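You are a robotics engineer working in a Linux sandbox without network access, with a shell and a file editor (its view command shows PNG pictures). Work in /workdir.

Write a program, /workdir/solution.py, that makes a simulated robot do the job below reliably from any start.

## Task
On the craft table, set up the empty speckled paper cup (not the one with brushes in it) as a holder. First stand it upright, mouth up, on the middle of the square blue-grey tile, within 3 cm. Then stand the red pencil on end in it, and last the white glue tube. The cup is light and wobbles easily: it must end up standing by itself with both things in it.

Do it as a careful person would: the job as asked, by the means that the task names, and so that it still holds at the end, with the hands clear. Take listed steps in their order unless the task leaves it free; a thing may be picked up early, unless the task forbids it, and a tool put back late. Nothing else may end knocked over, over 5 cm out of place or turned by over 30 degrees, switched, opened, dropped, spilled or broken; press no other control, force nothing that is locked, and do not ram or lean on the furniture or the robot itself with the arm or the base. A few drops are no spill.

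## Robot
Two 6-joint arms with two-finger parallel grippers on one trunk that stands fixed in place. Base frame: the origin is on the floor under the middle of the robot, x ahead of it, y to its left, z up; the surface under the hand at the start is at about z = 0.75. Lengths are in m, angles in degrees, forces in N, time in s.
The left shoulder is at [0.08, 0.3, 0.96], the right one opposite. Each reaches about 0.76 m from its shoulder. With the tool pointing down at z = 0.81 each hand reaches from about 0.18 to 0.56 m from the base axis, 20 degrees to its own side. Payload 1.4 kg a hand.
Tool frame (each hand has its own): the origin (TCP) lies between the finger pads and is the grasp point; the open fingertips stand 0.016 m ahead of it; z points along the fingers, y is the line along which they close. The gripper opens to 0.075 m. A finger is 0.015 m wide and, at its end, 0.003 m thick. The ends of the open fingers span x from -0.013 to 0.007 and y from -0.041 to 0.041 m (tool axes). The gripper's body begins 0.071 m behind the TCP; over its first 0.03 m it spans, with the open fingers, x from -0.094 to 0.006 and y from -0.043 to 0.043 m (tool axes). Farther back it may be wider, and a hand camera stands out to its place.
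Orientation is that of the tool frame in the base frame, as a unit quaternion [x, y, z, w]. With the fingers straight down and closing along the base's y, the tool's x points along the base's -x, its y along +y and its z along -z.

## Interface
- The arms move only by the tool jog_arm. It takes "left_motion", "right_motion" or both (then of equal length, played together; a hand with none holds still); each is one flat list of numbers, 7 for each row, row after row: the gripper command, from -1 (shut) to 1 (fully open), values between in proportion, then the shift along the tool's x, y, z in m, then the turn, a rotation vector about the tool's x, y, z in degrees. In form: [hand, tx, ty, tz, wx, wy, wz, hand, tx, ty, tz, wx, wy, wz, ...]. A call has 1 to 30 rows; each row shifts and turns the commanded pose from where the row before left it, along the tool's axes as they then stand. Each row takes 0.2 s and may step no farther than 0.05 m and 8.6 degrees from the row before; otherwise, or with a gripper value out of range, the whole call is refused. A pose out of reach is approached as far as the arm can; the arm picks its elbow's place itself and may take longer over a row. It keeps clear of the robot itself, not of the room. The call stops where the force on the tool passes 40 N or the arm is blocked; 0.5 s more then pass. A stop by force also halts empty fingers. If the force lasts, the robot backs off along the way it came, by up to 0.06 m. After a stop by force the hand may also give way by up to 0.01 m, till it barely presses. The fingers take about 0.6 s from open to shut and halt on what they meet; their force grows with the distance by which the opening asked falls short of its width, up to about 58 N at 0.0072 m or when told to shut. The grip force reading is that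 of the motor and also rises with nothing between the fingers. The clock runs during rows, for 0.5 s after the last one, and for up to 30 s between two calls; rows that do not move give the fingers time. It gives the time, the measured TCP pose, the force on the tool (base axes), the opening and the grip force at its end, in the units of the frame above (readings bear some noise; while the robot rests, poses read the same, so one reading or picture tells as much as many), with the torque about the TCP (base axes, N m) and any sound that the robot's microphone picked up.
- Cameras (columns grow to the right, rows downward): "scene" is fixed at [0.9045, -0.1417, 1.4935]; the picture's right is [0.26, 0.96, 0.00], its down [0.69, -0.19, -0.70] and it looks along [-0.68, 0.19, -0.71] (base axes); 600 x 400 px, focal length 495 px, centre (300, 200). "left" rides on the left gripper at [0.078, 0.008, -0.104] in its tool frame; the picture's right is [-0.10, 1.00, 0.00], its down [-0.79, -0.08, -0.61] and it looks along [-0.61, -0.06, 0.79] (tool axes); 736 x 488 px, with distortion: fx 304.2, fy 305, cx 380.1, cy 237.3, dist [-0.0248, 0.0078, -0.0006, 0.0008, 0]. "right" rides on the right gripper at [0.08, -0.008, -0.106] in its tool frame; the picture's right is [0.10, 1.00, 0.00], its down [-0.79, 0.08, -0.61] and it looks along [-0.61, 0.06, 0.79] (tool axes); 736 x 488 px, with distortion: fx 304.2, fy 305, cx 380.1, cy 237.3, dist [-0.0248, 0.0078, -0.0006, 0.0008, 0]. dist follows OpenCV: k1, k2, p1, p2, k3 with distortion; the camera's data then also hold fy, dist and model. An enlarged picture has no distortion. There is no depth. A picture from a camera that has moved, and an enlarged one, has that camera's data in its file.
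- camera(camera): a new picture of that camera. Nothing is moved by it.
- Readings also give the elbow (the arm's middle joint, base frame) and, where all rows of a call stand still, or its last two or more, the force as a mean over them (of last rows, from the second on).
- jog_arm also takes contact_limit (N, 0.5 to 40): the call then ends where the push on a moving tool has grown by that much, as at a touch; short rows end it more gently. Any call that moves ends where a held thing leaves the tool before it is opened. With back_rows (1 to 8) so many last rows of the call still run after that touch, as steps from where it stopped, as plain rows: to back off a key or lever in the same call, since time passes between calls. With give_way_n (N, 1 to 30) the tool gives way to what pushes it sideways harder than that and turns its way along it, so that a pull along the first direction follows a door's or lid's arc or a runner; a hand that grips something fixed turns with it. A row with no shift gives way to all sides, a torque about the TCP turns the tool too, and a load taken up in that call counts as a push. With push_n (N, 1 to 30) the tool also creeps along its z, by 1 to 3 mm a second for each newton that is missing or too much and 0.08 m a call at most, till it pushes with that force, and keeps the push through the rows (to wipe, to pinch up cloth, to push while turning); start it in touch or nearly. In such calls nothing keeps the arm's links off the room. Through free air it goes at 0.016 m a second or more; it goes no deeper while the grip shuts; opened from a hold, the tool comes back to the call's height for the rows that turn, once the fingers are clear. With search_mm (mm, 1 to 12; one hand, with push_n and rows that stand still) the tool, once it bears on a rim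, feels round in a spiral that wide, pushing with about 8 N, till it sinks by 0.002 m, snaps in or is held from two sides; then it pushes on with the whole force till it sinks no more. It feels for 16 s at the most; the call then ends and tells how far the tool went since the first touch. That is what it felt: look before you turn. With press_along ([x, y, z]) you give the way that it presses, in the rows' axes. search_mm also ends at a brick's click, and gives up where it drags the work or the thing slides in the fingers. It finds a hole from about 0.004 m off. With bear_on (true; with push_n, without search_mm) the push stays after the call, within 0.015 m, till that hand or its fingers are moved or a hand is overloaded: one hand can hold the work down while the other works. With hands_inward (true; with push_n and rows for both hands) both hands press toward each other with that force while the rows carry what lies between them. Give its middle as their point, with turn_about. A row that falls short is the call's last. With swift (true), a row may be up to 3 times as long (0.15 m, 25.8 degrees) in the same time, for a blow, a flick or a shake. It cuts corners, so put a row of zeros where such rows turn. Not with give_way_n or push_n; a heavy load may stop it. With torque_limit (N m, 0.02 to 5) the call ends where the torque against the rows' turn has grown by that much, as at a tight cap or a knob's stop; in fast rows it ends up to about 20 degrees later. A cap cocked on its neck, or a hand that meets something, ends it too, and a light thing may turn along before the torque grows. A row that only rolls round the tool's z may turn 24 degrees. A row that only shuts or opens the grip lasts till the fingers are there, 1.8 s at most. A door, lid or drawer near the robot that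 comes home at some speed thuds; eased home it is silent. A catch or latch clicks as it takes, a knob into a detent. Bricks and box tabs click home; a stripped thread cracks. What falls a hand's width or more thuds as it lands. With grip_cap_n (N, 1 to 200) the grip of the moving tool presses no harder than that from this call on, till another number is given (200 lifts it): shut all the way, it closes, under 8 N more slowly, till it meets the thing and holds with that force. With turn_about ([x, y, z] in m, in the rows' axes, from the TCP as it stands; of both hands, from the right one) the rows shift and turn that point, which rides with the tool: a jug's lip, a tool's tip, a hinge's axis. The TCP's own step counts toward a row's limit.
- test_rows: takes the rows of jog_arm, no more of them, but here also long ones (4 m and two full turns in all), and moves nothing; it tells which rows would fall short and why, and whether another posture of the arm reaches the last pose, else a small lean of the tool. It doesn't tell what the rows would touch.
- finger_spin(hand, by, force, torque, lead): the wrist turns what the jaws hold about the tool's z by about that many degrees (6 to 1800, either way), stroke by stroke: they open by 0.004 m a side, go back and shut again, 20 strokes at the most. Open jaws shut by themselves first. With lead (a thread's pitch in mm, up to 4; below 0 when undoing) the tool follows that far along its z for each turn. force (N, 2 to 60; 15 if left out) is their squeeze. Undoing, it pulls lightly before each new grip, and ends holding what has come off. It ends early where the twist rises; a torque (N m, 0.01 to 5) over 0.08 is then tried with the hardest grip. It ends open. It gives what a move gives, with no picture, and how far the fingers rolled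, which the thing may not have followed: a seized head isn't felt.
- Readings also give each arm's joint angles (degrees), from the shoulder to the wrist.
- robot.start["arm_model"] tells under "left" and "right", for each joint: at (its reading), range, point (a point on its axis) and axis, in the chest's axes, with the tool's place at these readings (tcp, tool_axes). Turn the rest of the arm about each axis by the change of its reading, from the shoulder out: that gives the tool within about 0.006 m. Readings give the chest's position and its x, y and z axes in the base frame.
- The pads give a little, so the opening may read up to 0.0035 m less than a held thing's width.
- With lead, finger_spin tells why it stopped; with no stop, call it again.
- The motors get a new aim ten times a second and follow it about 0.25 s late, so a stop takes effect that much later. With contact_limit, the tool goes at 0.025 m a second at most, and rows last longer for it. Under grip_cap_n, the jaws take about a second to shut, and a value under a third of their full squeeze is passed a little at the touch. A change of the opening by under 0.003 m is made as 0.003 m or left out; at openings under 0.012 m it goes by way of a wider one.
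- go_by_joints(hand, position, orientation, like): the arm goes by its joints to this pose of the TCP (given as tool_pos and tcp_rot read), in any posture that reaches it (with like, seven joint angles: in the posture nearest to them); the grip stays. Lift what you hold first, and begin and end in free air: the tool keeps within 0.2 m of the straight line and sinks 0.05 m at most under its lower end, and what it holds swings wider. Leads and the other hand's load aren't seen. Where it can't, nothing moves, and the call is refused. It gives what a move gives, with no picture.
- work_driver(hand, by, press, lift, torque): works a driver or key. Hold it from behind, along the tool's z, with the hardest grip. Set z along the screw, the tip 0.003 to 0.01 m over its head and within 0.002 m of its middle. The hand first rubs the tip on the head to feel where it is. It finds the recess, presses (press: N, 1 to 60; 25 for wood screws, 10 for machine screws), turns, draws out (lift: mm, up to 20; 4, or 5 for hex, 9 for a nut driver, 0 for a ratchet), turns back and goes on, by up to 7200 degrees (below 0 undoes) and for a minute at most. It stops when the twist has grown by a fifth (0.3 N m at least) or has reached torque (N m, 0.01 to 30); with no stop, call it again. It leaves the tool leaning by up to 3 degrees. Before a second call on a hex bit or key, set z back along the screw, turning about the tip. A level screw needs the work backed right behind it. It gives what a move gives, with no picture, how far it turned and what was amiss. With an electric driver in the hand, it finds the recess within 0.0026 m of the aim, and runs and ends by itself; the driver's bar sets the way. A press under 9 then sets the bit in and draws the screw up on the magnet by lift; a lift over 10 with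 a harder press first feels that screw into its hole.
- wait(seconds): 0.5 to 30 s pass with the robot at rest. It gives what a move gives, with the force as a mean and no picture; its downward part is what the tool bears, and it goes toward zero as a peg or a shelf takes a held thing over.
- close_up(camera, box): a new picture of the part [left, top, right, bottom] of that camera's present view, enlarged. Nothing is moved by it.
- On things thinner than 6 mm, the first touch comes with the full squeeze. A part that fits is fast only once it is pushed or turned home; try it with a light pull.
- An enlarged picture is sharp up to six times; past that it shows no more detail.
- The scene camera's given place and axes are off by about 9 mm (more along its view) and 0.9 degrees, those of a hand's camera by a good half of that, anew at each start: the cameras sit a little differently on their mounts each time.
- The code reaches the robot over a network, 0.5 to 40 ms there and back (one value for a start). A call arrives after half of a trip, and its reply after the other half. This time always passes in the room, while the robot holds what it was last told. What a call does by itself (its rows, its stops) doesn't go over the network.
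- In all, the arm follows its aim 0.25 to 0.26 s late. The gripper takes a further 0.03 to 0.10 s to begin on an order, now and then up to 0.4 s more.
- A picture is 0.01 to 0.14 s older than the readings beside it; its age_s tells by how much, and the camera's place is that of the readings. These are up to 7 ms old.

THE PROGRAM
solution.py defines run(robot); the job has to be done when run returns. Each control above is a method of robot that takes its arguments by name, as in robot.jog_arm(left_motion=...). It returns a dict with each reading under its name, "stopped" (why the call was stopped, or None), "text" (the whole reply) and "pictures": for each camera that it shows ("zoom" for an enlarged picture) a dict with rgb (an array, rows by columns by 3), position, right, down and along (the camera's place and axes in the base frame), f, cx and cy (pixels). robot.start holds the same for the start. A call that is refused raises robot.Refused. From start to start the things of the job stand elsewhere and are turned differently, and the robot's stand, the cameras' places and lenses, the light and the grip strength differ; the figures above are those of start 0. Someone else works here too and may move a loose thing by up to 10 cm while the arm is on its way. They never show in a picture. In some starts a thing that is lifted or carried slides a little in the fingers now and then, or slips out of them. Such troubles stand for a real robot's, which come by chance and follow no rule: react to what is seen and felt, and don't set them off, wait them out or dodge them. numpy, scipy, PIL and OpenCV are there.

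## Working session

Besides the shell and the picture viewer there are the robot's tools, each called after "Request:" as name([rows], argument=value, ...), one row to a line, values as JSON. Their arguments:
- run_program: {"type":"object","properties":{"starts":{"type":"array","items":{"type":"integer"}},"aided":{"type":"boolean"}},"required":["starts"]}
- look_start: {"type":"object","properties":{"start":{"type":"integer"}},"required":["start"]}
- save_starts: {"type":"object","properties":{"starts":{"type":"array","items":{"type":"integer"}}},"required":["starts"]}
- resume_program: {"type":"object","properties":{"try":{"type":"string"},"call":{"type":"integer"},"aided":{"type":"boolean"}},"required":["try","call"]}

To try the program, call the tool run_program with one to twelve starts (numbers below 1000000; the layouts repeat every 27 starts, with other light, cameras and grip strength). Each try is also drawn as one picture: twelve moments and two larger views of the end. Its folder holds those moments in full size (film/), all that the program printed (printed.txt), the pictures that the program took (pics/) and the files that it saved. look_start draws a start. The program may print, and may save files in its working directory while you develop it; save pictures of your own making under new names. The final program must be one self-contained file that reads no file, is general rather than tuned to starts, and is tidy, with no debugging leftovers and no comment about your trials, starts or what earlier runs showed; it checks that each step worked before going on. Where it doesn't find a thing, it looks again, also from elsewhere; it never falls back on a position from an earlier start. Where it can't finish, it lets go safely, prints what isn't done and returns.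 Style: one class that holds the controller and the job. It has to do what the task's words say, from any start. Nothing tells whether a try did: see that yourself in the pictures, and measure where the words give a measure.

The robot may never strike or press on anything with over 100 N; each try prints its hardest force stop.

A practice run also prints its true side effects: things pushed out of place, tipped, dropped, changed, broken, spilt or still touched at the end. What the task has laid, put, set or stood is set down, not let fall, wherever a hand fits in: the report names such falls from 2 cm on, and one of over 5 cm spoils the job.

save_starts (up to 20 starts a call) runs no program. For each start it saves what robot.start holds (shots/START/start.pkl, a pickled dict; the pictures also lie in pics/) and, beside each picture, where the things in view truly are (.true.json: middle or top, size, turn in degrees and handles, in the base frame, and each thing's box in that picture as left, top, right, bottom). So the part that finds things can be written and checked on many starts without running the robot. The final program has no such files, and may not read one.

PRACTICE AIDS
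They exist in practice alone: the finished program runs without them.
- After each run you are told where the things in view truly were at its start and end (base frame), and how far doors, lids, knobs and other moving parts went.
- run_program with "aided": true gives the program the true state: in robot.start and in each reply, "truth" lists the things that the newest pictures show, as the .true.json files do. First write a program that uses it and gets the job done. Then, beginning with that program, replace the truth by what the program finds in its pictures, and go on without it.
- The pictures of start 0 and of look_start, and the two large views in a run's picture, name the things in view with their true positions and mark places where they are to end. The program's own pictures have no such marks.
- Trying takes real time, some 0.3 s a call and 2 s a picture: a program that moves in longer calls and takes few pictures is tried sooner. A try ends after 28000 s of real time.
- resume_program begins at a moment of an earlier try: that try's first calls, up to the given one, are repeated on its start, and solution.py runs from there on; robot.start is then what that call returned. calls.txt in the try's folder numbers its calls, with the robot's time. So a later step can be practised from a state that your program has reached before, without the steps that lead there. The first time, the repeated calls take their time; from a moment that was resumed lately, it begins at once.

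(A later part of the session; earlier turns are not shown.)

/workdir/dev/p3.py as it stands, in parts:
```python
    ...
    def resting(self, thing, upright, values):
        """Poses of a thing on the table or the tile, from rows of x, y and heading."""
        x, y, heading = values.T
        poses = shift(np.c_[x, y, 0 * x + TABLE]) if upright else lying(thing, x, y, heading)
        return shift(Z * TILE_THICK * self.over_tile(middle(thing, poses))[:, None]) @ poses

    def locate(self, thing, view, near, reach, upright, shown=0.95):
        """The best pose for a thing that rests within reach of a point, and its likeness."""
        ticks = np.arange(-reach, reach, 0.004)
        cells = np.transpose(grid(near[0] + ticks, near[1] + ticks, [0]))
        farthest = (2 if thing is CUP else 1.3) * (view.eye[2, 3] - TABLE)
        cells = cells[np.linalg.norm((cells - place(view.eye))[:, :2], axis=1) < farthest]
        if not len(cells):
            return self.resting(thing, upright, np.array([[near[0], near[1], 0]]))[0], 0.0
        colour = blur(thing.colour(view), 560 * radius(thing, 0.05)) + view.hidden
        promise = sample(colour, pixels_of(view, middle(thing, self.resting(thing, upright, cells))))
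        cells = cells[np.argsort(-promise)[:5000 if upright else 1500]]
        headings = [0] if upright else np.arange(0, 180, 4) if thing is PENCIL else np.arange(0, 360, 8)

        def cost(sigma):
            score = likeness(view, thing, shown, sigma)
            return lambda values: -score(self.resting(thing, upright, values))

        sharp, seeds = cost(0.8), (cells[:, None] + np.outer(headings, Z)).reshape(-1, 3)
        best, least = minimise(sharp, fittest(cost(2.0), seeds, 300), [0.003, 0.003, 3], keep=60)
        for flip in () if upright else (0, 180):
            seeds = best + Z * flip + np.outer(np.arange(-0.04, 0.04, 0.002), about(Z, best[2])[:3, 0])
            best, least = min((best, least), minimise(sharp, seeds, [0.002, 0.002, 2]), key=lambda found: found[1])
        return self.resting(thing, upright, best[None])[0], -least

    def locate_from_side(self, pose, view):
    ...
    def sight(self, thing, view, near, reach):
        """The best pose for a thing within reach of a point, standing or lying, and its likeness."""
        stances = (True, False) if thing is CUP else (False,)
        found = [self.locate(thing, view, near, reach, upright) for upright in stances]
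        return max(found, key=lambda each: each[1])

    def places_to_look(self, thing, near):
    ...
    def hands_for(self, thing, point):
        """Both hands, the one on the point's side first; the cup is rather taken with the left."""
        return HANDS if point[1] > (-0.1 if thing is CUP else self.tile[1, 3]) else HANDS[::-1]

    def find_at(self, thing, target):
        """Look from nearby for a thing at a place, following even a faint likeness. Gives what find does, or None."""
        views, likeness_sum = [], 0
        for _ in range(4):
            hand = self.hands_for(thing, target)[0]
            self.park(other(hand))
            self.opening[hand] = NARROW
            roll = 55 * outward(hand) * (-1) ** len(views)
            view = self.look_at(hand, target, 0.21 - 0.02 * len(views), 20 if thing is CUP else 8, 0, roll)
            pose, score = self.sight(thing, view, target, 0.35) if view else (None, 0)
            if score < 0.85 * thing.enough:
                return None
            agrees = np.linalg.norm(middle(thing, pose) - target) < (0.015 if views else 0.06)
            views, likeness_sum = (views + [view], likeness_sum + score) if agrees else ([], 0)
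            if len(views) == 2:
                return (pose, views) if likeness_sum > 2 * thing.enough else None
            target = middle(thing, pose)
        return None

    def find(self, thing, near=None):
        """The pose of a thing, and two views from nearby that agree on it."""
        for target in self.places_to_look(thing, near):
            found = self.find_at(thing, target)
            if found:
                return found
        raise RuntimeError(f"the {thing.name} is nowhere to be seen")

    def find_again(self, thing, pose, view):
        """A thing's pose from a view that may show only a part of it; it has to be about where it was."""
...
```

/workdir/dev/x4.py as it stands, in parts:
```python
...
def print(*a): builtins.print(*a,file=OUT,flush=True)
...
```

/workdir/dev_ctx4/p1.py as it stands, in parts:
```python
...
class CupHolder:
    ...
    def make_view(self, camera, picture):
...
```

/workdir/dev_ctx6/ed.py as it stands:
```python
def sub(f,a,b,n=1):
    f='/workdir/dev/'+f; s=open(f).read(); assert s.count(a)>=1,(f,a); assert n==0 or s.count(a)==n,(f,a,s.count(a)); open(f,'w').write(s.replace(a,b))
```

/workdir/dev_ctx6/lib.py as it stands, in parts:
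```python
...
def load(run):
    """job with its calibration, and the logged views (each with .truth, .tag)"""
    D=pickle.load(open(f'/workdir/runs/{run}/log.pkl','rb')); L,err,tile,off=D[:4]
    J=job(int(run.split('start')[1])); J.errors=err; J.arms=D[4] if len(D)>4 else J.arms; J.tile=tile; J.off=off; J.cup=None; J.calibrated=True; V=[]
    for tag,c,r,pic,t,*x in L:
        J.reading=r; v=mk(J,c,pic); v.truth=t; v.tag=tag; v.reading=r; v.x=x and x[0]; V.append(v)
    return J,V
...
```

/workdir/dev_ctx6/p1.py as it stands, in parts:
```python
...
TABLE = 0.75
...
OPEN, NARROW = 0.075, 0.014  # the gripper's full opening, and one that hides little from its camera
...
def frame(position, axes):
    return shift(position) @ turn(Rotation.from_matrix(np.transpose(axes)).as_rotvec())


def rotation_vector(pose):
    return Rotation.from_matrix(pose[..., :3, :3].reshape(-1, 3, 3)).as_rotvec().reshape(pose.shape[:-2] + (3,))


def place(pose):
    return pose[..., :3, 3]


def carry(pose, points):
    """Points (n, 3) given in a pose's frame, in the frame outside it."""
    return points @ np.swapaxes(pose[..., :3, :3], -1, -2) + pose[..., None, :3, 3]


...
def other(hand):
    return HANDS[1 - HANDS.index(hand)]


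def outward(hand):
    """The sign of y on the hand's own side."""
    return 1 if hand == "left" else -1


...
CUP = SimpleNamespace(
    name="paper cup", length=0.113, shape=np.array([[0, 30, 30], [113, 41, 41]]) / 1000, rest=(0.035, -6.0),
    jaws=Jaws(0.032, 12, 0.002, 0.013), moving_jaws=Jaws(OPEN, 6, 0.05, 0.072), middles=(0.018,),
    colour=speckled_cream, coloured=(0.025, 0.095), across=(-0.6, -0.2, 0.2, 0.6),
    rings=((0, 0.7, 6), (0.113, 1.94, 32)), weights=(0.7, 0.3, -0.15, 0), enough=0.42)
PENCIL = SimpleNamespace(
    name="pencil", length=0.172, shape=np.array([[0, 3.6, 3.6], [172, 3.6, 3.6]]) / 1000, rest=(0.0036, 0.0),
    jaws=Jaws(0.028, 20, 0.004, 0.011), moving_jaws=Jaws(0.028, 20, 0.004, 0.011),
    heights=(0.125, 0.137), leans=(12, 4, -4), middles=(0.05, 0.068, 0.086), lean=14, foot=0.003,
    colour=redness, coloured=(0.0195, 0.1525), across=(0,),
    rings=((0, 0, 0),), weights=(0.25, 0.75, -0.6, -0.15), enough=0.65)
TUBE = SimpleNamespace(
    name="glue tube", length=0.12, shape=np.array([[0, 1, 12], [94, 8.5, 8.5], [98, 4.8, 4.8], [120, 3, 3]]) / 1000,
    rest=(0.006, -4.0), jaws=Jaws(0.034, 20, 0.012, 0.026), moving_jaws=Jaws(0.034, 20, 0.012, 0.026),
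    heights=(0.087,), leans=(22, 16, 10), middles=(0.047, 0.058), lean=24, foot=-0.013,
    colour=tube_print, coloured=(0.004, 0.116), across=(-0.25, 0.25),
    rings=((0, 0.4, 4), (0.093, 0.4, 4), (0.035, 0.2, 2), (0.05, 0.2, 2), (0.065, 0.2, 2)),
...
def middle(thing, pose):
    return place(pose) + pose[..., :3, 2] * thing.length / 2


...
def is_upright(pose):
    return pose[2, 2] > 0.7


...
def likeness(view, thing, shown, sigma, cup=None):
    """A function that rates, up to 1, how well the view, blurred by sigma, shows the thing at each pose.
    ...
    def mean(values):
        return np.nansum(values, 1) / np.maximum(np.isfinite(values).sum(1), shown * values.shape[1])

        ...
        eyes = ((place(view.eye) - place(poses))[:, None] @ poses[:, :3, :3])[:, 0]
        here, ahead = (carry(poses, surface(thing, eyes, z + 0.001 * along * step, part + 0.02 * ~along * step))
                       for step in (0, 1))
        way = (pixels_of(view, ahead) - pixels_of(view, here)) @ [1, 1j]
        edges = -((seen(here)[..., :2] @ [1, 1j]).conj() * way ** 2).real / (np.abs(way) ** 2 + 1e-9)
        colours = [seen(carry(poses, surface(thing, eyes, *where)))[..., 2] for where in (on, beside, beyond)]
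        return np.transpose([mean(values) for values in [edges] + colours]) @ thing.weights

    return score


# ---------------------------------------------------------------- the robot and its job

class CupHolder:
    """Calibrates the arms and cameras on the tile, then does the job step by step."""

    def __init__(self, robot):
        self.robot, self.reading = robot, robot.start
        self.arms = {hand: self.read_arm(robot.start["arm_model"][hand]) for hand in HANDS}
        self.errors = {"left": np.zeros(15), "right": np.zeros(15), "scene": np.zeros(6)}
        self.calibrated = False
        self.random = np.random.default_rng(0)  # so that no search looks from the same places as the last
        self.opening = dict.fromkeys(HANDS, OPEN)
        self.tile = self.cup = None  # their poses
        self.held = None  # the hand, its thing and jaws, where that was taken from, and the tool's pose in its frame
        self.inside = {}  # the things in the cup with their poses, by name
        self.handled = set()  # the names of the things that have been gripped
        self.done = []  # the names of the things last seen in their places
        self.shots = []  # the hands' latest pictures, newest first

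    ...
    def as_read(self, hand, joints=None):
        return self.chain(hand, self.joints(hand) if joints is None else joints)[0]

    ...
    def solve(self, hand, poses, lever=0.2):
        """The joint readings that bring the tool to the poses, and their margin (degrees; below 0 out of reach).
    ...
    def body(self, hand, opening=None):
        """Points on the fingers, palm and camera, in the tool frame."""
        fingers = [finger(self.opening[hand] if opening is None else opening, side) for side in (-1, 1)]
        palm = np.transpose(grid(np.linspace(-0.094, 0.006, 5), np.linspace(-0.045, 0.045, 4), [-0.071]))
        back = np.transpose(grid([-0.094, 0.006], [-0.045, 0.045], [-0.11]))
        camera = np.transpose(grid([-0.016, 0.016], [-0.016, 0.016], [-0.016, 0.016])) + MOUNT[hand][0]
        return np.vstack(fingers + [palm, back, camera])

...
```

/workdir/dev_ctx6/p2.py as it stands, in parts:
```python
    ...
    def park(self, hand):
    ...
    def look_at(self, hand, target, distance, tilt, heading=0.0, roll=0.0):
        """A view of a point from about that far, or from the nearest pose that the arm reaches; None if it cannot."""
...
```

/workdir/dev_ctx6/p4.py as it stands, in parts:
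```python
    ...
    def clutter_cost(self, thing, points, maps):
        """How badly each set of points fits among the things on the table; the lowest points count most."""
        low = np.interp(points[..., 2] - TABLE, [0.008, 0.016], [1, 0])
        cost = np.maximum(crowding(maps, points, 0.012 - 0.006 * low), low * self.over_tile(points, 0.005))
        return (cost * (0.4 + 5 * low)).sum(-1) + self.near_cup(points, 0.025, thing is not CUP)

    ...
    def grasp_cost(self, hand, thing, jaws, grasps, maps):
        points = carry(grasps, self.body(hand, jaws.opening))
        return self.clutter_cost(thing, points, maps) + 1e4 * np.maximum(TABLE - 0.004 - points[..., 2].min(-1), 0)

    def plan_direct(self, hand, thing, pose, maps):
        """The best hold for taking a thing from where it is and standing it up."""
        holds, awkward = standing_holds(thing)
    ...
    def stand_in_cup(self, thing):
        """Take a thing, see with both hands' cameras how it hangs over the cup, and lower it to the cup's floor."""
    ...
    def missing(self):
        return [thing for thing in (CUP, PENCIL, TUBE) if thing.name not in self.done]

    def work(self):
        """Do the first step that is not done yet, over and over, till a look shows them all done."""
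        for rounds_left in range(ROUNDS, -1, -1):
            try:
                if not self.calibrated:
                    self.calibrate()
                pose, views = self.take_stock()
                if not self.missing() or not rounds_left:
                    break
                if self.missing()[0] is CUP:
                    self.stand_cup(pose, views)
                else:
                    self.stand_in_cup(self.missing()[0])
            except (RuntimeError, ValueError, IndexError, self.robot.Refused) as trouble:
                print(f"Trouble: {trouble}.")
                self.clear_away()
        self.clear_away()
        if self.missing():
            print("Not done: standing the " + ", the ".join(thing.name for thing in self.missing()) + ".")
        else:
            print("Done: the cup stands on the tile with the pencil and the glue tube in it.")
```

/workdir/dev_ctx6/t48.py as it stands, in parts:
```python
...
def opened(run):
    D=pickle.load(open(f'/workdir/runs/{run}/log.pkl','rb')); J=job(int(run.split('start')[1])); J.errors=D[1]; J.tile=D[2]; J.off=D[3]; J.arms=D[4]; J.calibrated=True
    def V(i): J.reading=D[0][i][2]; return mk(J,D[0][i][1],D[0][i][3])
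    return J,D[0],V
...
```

```bash
cd /workdir; python3 - <<'E'
import sys; sys.path.insert(0,'dev')
from ed import sub
s=open('dev/p3.py').read()
a=s.index('    def find_at(self'); b=s.index('    def find(self')
s=s[:a]+'''    def confirm(self, thing, guess, views):
        """A thing's pose near a guess, from the last view, and its mean likeness in them all: 0 if they disagree."""
        found = [self.locate(thing, view, middle(thing, guess), 0.012, is_upright(guess)) for view in views]
        poses, scores = map(np.array, zip(*found))
        return poses[-1], scores.mean() * (np.linalg.norm(np.ptp(middle(thing, poses), axis=0)) < 0.015)

    def find_at(self, thing, target):
        """Look from nearby for a thing at a place, following even a faint likeness. Gives what find does, or None."""
        views, guesses = [], []
        for count in range(4):
            hand = self.hands_for(thing, target)[0]
            self.park(other(hand))
            self.opening[hand] = NARROW
            roll = 55 * outward(hand) * (-1) ** count
            view = self.look_at(hand, target, 0.19 if views else 0.21, 20 if thing is CUP else 8, 0, roll)
            guess, score = self.sight(thing, view, target, 0.35) if view else (None, 0)
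            if score < 0.85 * thing.enough:
                return None
            centred = np.linalg.norm(middle(thing, guess) - target) < 0.06
            views, guesses = (views[-1:] + [view], guesses[-1:] + [guess]) if centred else ([], [])
            if len(views) == 2:
                pose, score = likeliest(self.confirm(thing, each, views) for each in guesses)
                if score > thing.enough:
                    return pose, views
            target = middle(thing, guess)
        return None

'''+s[b:]
s=s.replace('''        found = [self.locate(thing, view, near, reach, upright) for upright in stances]
        return max(found, key=lambda each: each[1])
''','''        return likeliest(self.locate(thing, view, near, reach, upright) for upright in stances)
''')
open('dev/p3.py','w').write(s)
sub('p1.py','''    return score


# ---------------------------------------------------------------- the robot and its job''','''    return score


def likeliest(found):
    """The best of several pairs of a pose and its likeness."""
    return max(found, key=lambda pair: pair[1])


# ---------------------------------------------------------------- the robot and its job''')
E
cat > dev/t60.py <<'E'
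from t48 import *
import json
from PIL import Image
def pair(J,V,thing,i,j,near):
    vs=[V(i),V(j)]; t=time.time(); g=[J.sight(thing,v,near,.35) for v in vs]; t1=time.time()
    c=[J.confirm(thing,p,vs) for p,s in g]
    f=lambda p,s:f"{s:.2f}{(middle(thing,p)*1e3).round().astype(int)}{'U' if is_upright(p) else ''}"
    print(i,j,*[f(*x) for x in g],'->',*[f(*x) for x in c],f'{t1-t:.1f}s {time.time()-t1:.1f}s',flush=True)
def from_pic(J,run,name,width):
    """view from a final build's picture"""
    d=json.load(open(f'/workdir/runs/{run}/pics/{name}.json')); h=name.split('_')[1]
    d['rgb']=np.array(Image.open(f'/workdir/runs/{run}/pics/{name}.png').convert('RGB'))
    d0=json.load(open(f'/workdir/runs/{run}/pics/000_{h}.json'))
    F=lambda d:frame(d['position'],[d[a] for a in('right','down','along')])
    M=np.linalg.inv(J.as_read(h,J.arms[h].home))@F(d0); want=F(d)@np.linalg.inv(M)
    def res(q): p=J.as_read(h,q); return np.r_[place(p)-place(want),.2*rotation_vector(p@np.linalg.inv(want))]
    q=least_squares(res,J.solve(h,want)[0]).x
    return J.make_view(h,d,q,width)
if __name__=='__main__':
    J,L,V=opened('030_start300')
    for i,j in ((40,41),(41,42),(76,77),(104,105),(136,137),(137,138),(168,169),(10,11)): pair(J,V,CUP,i,j,np.array([.36,0,.8]) if i>20 else np.array([.6,0,.8]))
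    pair(J,V,PENCIL,21,22,np.array([.54,.16,.75])); pair(J,V,TUBE,144,145,np.array([.45,-.15,.75]))
    J,L,V=opened('030_start315'); J.errors=pickle.load(open('/workdir/runs/030_start315/log.pkl','rb'))[1]
    v=from_pic(J,'029_start315','152_left',.014); p,s=J.sight(PENCIL,v,np.array([.4,.22,.75]),.3); print(s,middle(PENCIL,p)*1e3)
    for n in ('156_left','161_left','186_left','192_left'):
        v=from_pic(J,'029_start315',n,.028); q,s=J.locate(PENCIL,v,middle(PENCIL,p),.02,False,shown=.5); print(n,round(s,2),(middle(PENCIL,q)-middle(PENCIL,p))*1e3,(middle(PENCIL,J.find_again(PENCIL,p,v))-middle(PENCIL,p))*1e3)
E
cd dev; python3 t60.py; grep -l LYING ../runs/*/out.txt
```

```text
40 41 0.49[342  25 791] 0.57[361  -8 812]U -> 0.41[344  19 791] 0.51[361  -8 812]U 3.7s 1.2s
41 42 0.57[361  -8 812]U 0.48[342  25 791] -> 0.51[365  -8 812]U 0.40[342  25 791] 3.8s 1.1s
76 77 0.35[363  69 791] 0.49[344 -65 791] -> 0.00[362  87 785] 0.35[344 -65 791] 3.4s 1.4s
104 105 0.50[337  66 791] 0.46[458 -69 785] -> 0.00[339  51 791] 0.00[458 -69 785] 3.4s 1.4s
136 137 0.50[336  67 791] 0.45[459 -69 785] -> 0.00[339  51 791] 0.00[459 -69 785] 3.6s 1.5s
137 138 0.45[459 -69 785] 0.40[366  -5 812]U -> 0.00[449 -93 785] 0.41[366  -5 812]U 3.7s 1.2s
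168 169 0.47[343 -68 791] 0.47[344  -6 791] -> 0.36[352 -67 791] 0.00[344  -6 791] 3.7s 1.5s
10 11 0.52[606  24 806]U 0.64[603  24 806]U -> 0.58[603  23 806]U 0.58[603  23 806]U 3.6s 0.7s
21 22 0.92[540 167 754] 0.90[538 163 754] -> 0.91[538 163 754] 0.91[538 163 754] 1.4s 0.6s
144 145 0.52[ 448 -154  756] 0.53[ 446 -152  756] -> 0.53[ 446 -152  756] 0.53[ 446 -152  756] 2.1s 1.0s
0.8478318309499747 [408.9 223.7 753.6]
156_left 0.91 [-10.9  -1.1   0. ] [-0.6  2.   0. ]
161_left 0.91 [-27.8  -7.    0. ] [-0.3  0.9  0. ]
186_left 0.9 [-11.2  -1.7   0. ] [-0.4  1.4  0. ]
192_left 0.91 [-30.6  -8.3   0. ] [-1.8 -0.   0. ]
../runs/022_start1/out.txt
../runs/024_start3/out.txt
../runs/025_start1/out.txt
../runs/025_start3/out.txt
../runs/025_start4/out.txt
```

```bash
cd /workdir; grep -h LYING runs/*/out.txt; grep -h "found pap" runs/0{17,23,26}*/out.txt | grep -v LYING | awk '{print $4}' | sort -n | awk '{a[NR]=$1} END{print NR, a[1],a[2],a[3],a[int(NR*.1)],a[int(NR/2)],a[NR]}'; cat > dev/t61.py <<'E'
from t60 import *
import re
for run in ('022_start1','024_start3','025_start1','025_start3','025_start4'):
    J,L,V=opened(run)
    for line in open(f'/workdir/runs/{run}/out.txt'):
        if 'LYING' in line:
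            k=int(line.split()[0]); near=np.array(re.findall(r'-?\d+',line.split('[')[1])[:3],float)/1e3
            print(run,end=' '); pair(J,V,CUP,k-2,k-1,near)
            print('    upright:',*[f'{J.locate(CUP,V(i),near,.1,True)[1]:.2f}' for i in (k-2,k-1)])
E
cd dev; python3 t61.py
```

```text
22 found pap 0.73 [424 138 785] [-3  3 -1] LYING
25 found pap 0.73 [425 137 785] [-3  2 -1] LYING
28 found pap 0.72 [425 138 785] [-3  3 -1] LYING
31 found pap 0.73 [425 138 785] [-3  3 -1] LYING
34 found pap 0.72 [426 138 785] [-2  3 -1] LYING
37 found pap 0.72 [424 138 785] [-4  3 -1] LYING
40 found pap 0.72 [425 138 785] [-3  2 -1] LYING
43 found pap 0.73 [424 137 785] [-3  2 -1] LYING
46 found pap 0.72 [424 137 785] [-4  2 -1] LYING
49 found pap 0.72 [425 138 785] [-3  3 -1] LYING
52 found pap 0.73 [424 138 785] [-3  3 -1] LYING
55 found pap 0.73 [425 138 785] [-3  3 -1] LYING
58 found pap 0.72 [425 137 785] [-3  2 -1] LYING
61 found pap 0.72 [424 138 785] [-4  3 -1] LYING
20 found pap 0.70 [325  43 791] [-1  0  0] LYING
24 found pap 0.56 [369  52 791] [-2  0  0] LYING
29 found pap 0.57 [375  25 791] [-1  1 -1] LYING
37 found pap 0.53 [398 -35 791] [ 0 -1  0] LYING
42 found pap 0.53 [398 -35 791] [0 0 0] LYING
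47 found pap 0.53 [398 -35 791] [0 0 0] LYING
52 found pap 0.53 [398 -35 791] [0 0 0] LYING
57 found pap 0.52 [397 -35 791] [-1  0  0] LYING
62 found pap 0.53 [397 -35 791] [-1  0  0] LYING
67 found pap 0.54 [398 -35 791] [0 0 0] LYING
72 found pap 0.53 [398 -36 791] [-1 -1  0] LYING
77 found pap 0.53 [397 -35 791] [-1  0  0] LYING
82 found pap 0.52 [398 -35 791] [ 0 -1  0] LYING
87 found pap 0.52 [397 -35 791] [-1  0  0] LYING
92 found pap 0.53 [398 -35 791] [0 0 0] LYING
23 found pap 0.74 [399  64 791] [-1  2  0] LYING
27 found pap 0.74 [399  64 791] [-1  2  0] LYING
31 found pap 0.74 [399  64 791] [-1  2  0] LYING
35 found pap 0.74 [398  64 791] [-2  2  0] LYING
39 found pap 0.74 [399  65 791] [-1  2  0] LYING
43 found pap 0.74 [399  64 791] [-1  1  0] LYING
47 found pap 0.74 [399  64 791] [-1  1  0] LYING
51 found pap 0.74 [399  64 791] [-1  2  0] LYING
55 found pap 0.74 [398  64 791] [-2  2  0] LYING
59 found pap 0.73 [398  64 791] [-2  2  0] LYING
63 found pap 0.74 [399  64 791] [-1  1  0] LYING
67 found pap 0.75 [399  64 791] [-1  2  0] LYING
71 found pap 0.74 [399  64 791] [-1  1  0] LYING
75 found pap 0.74 [398  64 791] [-2  2  0] LYING
21 found pap 0.78 [347  18 791] [ 0  0 -1] LYING
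25 found pap 0.65 [326 116 791] [1 1 0] LYING
151 0.57 0.59 0.59 0.62 0.67 0.74
022_start1 20 21 0.70[427 140 785] 0.73[424 138 785] -> 0.72[424 138 785] 0.72[424 138 785] 3.8s 1.6s
    upright: 0.27 0.34
022_start1 23 24 0.68[427 137 785] 0.73[425 137 785] -> 0.70[425 137 785] 0.70[425 137 785] 4.1s 1.7s
    upright: 0.30 0.29
022_start1 26 27 0.67[428 137 785] 0.72[425 138 785] -> 0.70[425 138 785] 0.70[425 138 785] 4.0s 1.6s
    upright: 0.29 0.32
022_start1 29 30 0.67[428 138 785] 0.73[425 138 785] -> 0.70[425 138 785] 0.70[425 138 785] 3.8s 1.5s
    upright: 0.30 0.33
022_start1 32 33 0.67[428 138 785] 0.72[426 138 785] -> 0.69[426 138 785] 0.69[426 138 785] 4.0s 1.6s
    upright: 0.30 0.29
022_start1 35 36 0.67[427 137 785] 0.72[424 138 785] -> 0.70[424 138 785] 0.70[424 138 785] 4.0s 1.6s
    upright: 0.30 0.29
022_start1 38 39 0.67[429 138 785] 0.72[425 138 785] -> 0.70[425 138 785] 0.70[425 138 785] 4.1s 1.7s
    upright: 0.31 0.30
022_start1 41 42 0.67[428 138 785] 0.73[424 137 785] -> 0.70[424 137 785] 0.70[424 137 785] 4.2s 1.6s
    upright: 0.31 0.32
022_start1 44 45 0.67[428 137 785] 0.72[424 137 785] -> 0.70[424 137 785] 0.70[424 137 785] 3.8s 1.5s
    upright: 0.29 0.33
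022_start1 47 48 0.66[428 137 785] 0.72[425 138 785] -> 0.69[425 138 785] 0.69[425 138 785] 3.7s 1.6s
    upright: 0.31 0.29
022_start1 50 51 0.67[428 138 785] 0.73[424 138 785] -> 0.70[424 138 785] 0.70[424 138 785] 4.1s 1.7s
    upright: 0.30 0.31
022_start1 53 54 0.67[428 138 785] 0.73[425 138 785] -> 0.70[425 138 785] 0.70[425 138 785] 4.1s 1.6s
    upright: 0.29 0.30
022_start1 56 57 0.67[428 138 785] 0.72[425 137 785] -> 0.69[425 137 785] 0.69[425 137 785] 3.9s 1.6s
    upright: 0.29 0.29
022_start1 59 60 0.67[428 138 785] 0.72[424 138 785] -> 0.69[424 138 785] 0.69[424 138 785] 4.0s 1.5s
    upright: 0.29 0.32
024_start3 18 19 0.59[326  41 785] 0.56[327  42 785] -> 0.58[327  42 785] 0.58[327  42 785] 4.0s 1.7s
    upright: 0.27 0.33
024_start3 22 23 0.61[374  49 785] 0.51[373  52 785] -> 0.56[373  52 785] 0.56[373  52 785] 4.3s 1.7s
    upright: 0.34 0.29
024_start3 27 28 0.67[376  22 791] 0.57[375  25 791] -> 0.62[375  25 791] 0.62[375  25 791] 4.2s 1.7s
    upright: 0.38 0.24
024_start3 35 36 0.62[398 -37 791] 0.53[399 -35 791] -> 0.57[398 -35 791] 0.57[399 -35 791] 4.3s 1.6s
    upright: 0.26 0.28
024_start3 40 41 0.60[397 -35 791] 0.53[398 -35 791] -> 0.56[398 -35 791] 0.56[398 -35 791] 3.9s 1.7s
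    upright: 0.27 0.28
024_start3 45 46 0.61[397 -37 791] 0.53[398 -35 791] -> 0.57[398 -35 791] 0.57[398 -35 791] 4.0s 1.6s
    upright: 0.28 0.27
024_start3 50 51 0.62[397 -36 791] 0.53[398 -35 791] -> 0.58[398 -35 791] 0.58[398 -35 791] 4.0s 1.6s
    upright: 0.28 0.28
024_start3 55 56 0.62[397 -36 791] 0.52[397 -35 791] -> 0.57[397 -35 791] 0.57[397 -35 791] 4.1s 1.7s
    upright: 0.28 0.28
024_start3 60 61 0.64[397 -36 791] 0.53[397 -35 791] -> 0.58[397 -35 791] 0.58[397 -35 791] 4.2s 1.7s
    upright: 0.28 0.28
024_start3 65 66 0.63[397 -36 791] 0.54[398 -35 791] -> 0.58[398 -35 791] 0.58[398 -35 791] 4.2s 1.7s
    upright: 0.29 0.27
024_start3 70 71 0.61[397 -36 791] 0.53[398 -36 791] -> 0.57[398 -36 791] 0.57[398 -35 791] 4.2s 1.7s
    upright: 0.27 0.28
024_start3 75 76 0.61[397 -35 791] 0.53[397 -35 791] -> 0.57[397 -35 791] 0.57[397 -35 791] 4.3s 1.7s
    upright: 0.28 0.28
024_start3 80 81 0.63[398 -37 791] 0.52[398 -35 791] -> 0.58[398 -35 791] 0.57[398 -35 791] 3.8s 1.5s
    upright: 0.29 0.29
024_start3 85 86 0.61[397 -36 791] 0.52[397 -35 791] -> 0.57[397 -35 791] 0.57[397 -35 791] 3.7s 1.5s
    upright: 0.28 0.29
024_start3 90 91 0.62[397 -36 791] 0.53[398 -35 791] -> 0.57[398 -35 791] 0.57[398 -35 791] 3.8s 1.5s
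    upright: 0.27 0.29
025_start1 21 22 0.56[400  61 791] 0.74[399  64 791] -> 0.65[399  64 791] 0.65[399  64 791] 3.7s 1.6s
    upright: 0.28 0.29
025_start1 25 26 0.52[399  62 791] 0.74[399  64 791] -> 0.63[399  64 791] 0.63[399  64 791] 3.9s 1.6s
    upright: 0.28 0.28
025_start1 29 30 0.53[399  62 791] 0.74[399  64 791] -> 0.63[399  64 791] 0.63[399  64 791] 3.9s 1.5s
    upright: 0.29 0.30
025_start1 33 34 0.52[399  62 791] 0.74[398  64 791] -> 0.63[398  64 791] 0.63[398  64 791] 4.2s 1.6s
    upright: 0.30 0.29
025_start1 37 38 0.52[399  63 791] 0.74[399  65 791] -> 0.63[399  65 791] 0.63[399  65 791] 3.8s 1.5s
    upright: 0.30 0.29
025_start1 41 42 0.52[399  62 791] 0.74[399  64 791] -> 0.63[399  64 791] 0.63[399  64 791] 3.7s 1.5s
    upright: 0.30 0.30
025_start1 45 46 0.52[399  62 791] 0.74[399  64 791] -> 0.63[399  64 791] 0.63[399  64 791] 3.6s 1.6s
    upright: 0.29 0.29
025_start1 49 50 0.52[399  62 791] 0.74[399  64 791] -> 0.63[399  64 791] 0.63[399  64 791] 3.8s 1.5s
    upright: 0.31 0.30
025_start1 53 54 0.52[399  63 791] 0.74[398  64 791] -> 0.63[398  64 791] 0.63[398  64 791] 3.9s 1.6s
    upright: 0.29 0.29
025_start1 57 58 0.51[400  62 791] 0.73[398  64 791] -> 0.62[398  64 791] 0.62[398  64 791] 3.7s 1.6s
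    upright: 0.29 0.30
025_start1 61 62 0.53[399  62 791] 0.74[399  64 791] -> 0.63[399  64 791] 0.63[399  64 791] 3.7s 1.5s
    upright: 0.28 0.29
025_start1 65 66 0.53[399  63 791] 0.75[399  64 791] -> 0.64[399  64 791] 0.64[399  64 791] 3.9s 1.6s
    upright: 0.30 0.29
025_start1 69 70 0.52[399  62 791] 0.74[399  64 791] -> 0.63[399  64 791] 0.63[399  64 791] 3.9s 1.6s
    upright: 0.29 0.29
025_start1 73 74 0.52[398  63 791] 0.74[398  64 791] -> 0.63[398  64 791] 0.63[398  64 791] 3.8s 1.6s
    upright: 0.29 0.28
025_start3 19 20 0.60[347  16 791] 0.78[347  18 791] -> 0.69[347  18 791] 0.69[347  18 791] 3.9s 1.6s
    upright: 0.32 0.30
025_start4 23 24 0.49[327 113 791] 0.65[326 116 791] -> 0.57[326 116 791] 0.57[326 116 791] 3.9s 1.6s
    upright: 0.27 0.31
```

```bash
cd /workdir; python3 - <<'E'
import sys; sys.path.insert(0,'dev')
from ed import sub
sub('p3.py','''        return self.resting(thing, upright, best[None])[0], -least
''','''        by_chance = 0.06 if thing is CUP and not upright else 0  # a lying cup has more ways to fit what is no cup
        return self.resting(thing, upright, best[None])[0], -least - by_chance
''')
sub('p1.py','''        self.random = np.random.default_rng(0)  # so that no search looks from the same places as the last
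''','''        self.random = np.random.default_rng(0)  # so that searches and grips that have failed are not just repeated
        self.setbacks = 0  # how many rounds in a row have ended in trouble
''')
sub('p4.py','''        points = carry(grasps, self.body(hand, jaws.opening))
        return self.clutter_cost(thing, points, maps) + 1e4 * np.maximum(TABLE - 0.004 - points[..., 2].min(-1), 0)
''','''        points = carry(grasps, self.body(hand, jaws.opening))
        too_low = np.maximum(TABLE - 0.004 - points[..., 2].min(-1), 0)
        variety = self.random.uniform(0, 2 * np.clip(self.setbacks - 2, 0, 3), too_low.shape)
        return self.clutter_cost(thing, points, maps) + 1e4 * too_low + variety
''')
sub('p4.py','''                    self.stand_in_cup(self.missing()[0])
            except (RuntimeError, ValueError, IndexError, self.robot.Refused) as trouble:
                print(f"Trouble: {trouble}.")
''','''                    self.stand_in_cup(self.missing()[0])
                self.setbacks = 0
            except (RuntimeError, ValueError, IndexError, self.robot.Refused) as trouble:
                print(f"Trouble: {trouble}.")
                self.setbacks += 1
''')
E
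cat dev/p[0-9].py | awk 'length>120'; cat dev/p[0-9].py dev/x4.py > solution.py; python3 -c "import ast;ast.parse(open('solution.py').read())"; free -g | head -2; nproc; df -h /workdir | tail -1; cat dev/sm.sh
```

```text
               total        used        free      shared  buff/cache   available
Mem:               3           0           3           0           0           3
2
/dev/vda        252G   12G   70G  14% /
# compact summaries
for d in "$@"; do echo "== $d"; awk '/again/{printf "%s:%s ",$2,$3; next} /found pap/{next} {print}' runs/$d/out.txt | sed -E 's/ +/ /g; s/\. / /g; s/\.\]/]/g; s/\[ /[/g' | grep -v -E "^Done" | tr '\n' '|' | sed -E 's/\| ?([0-9]+ found|Trouble)/\n\1/g'; echo; done
```

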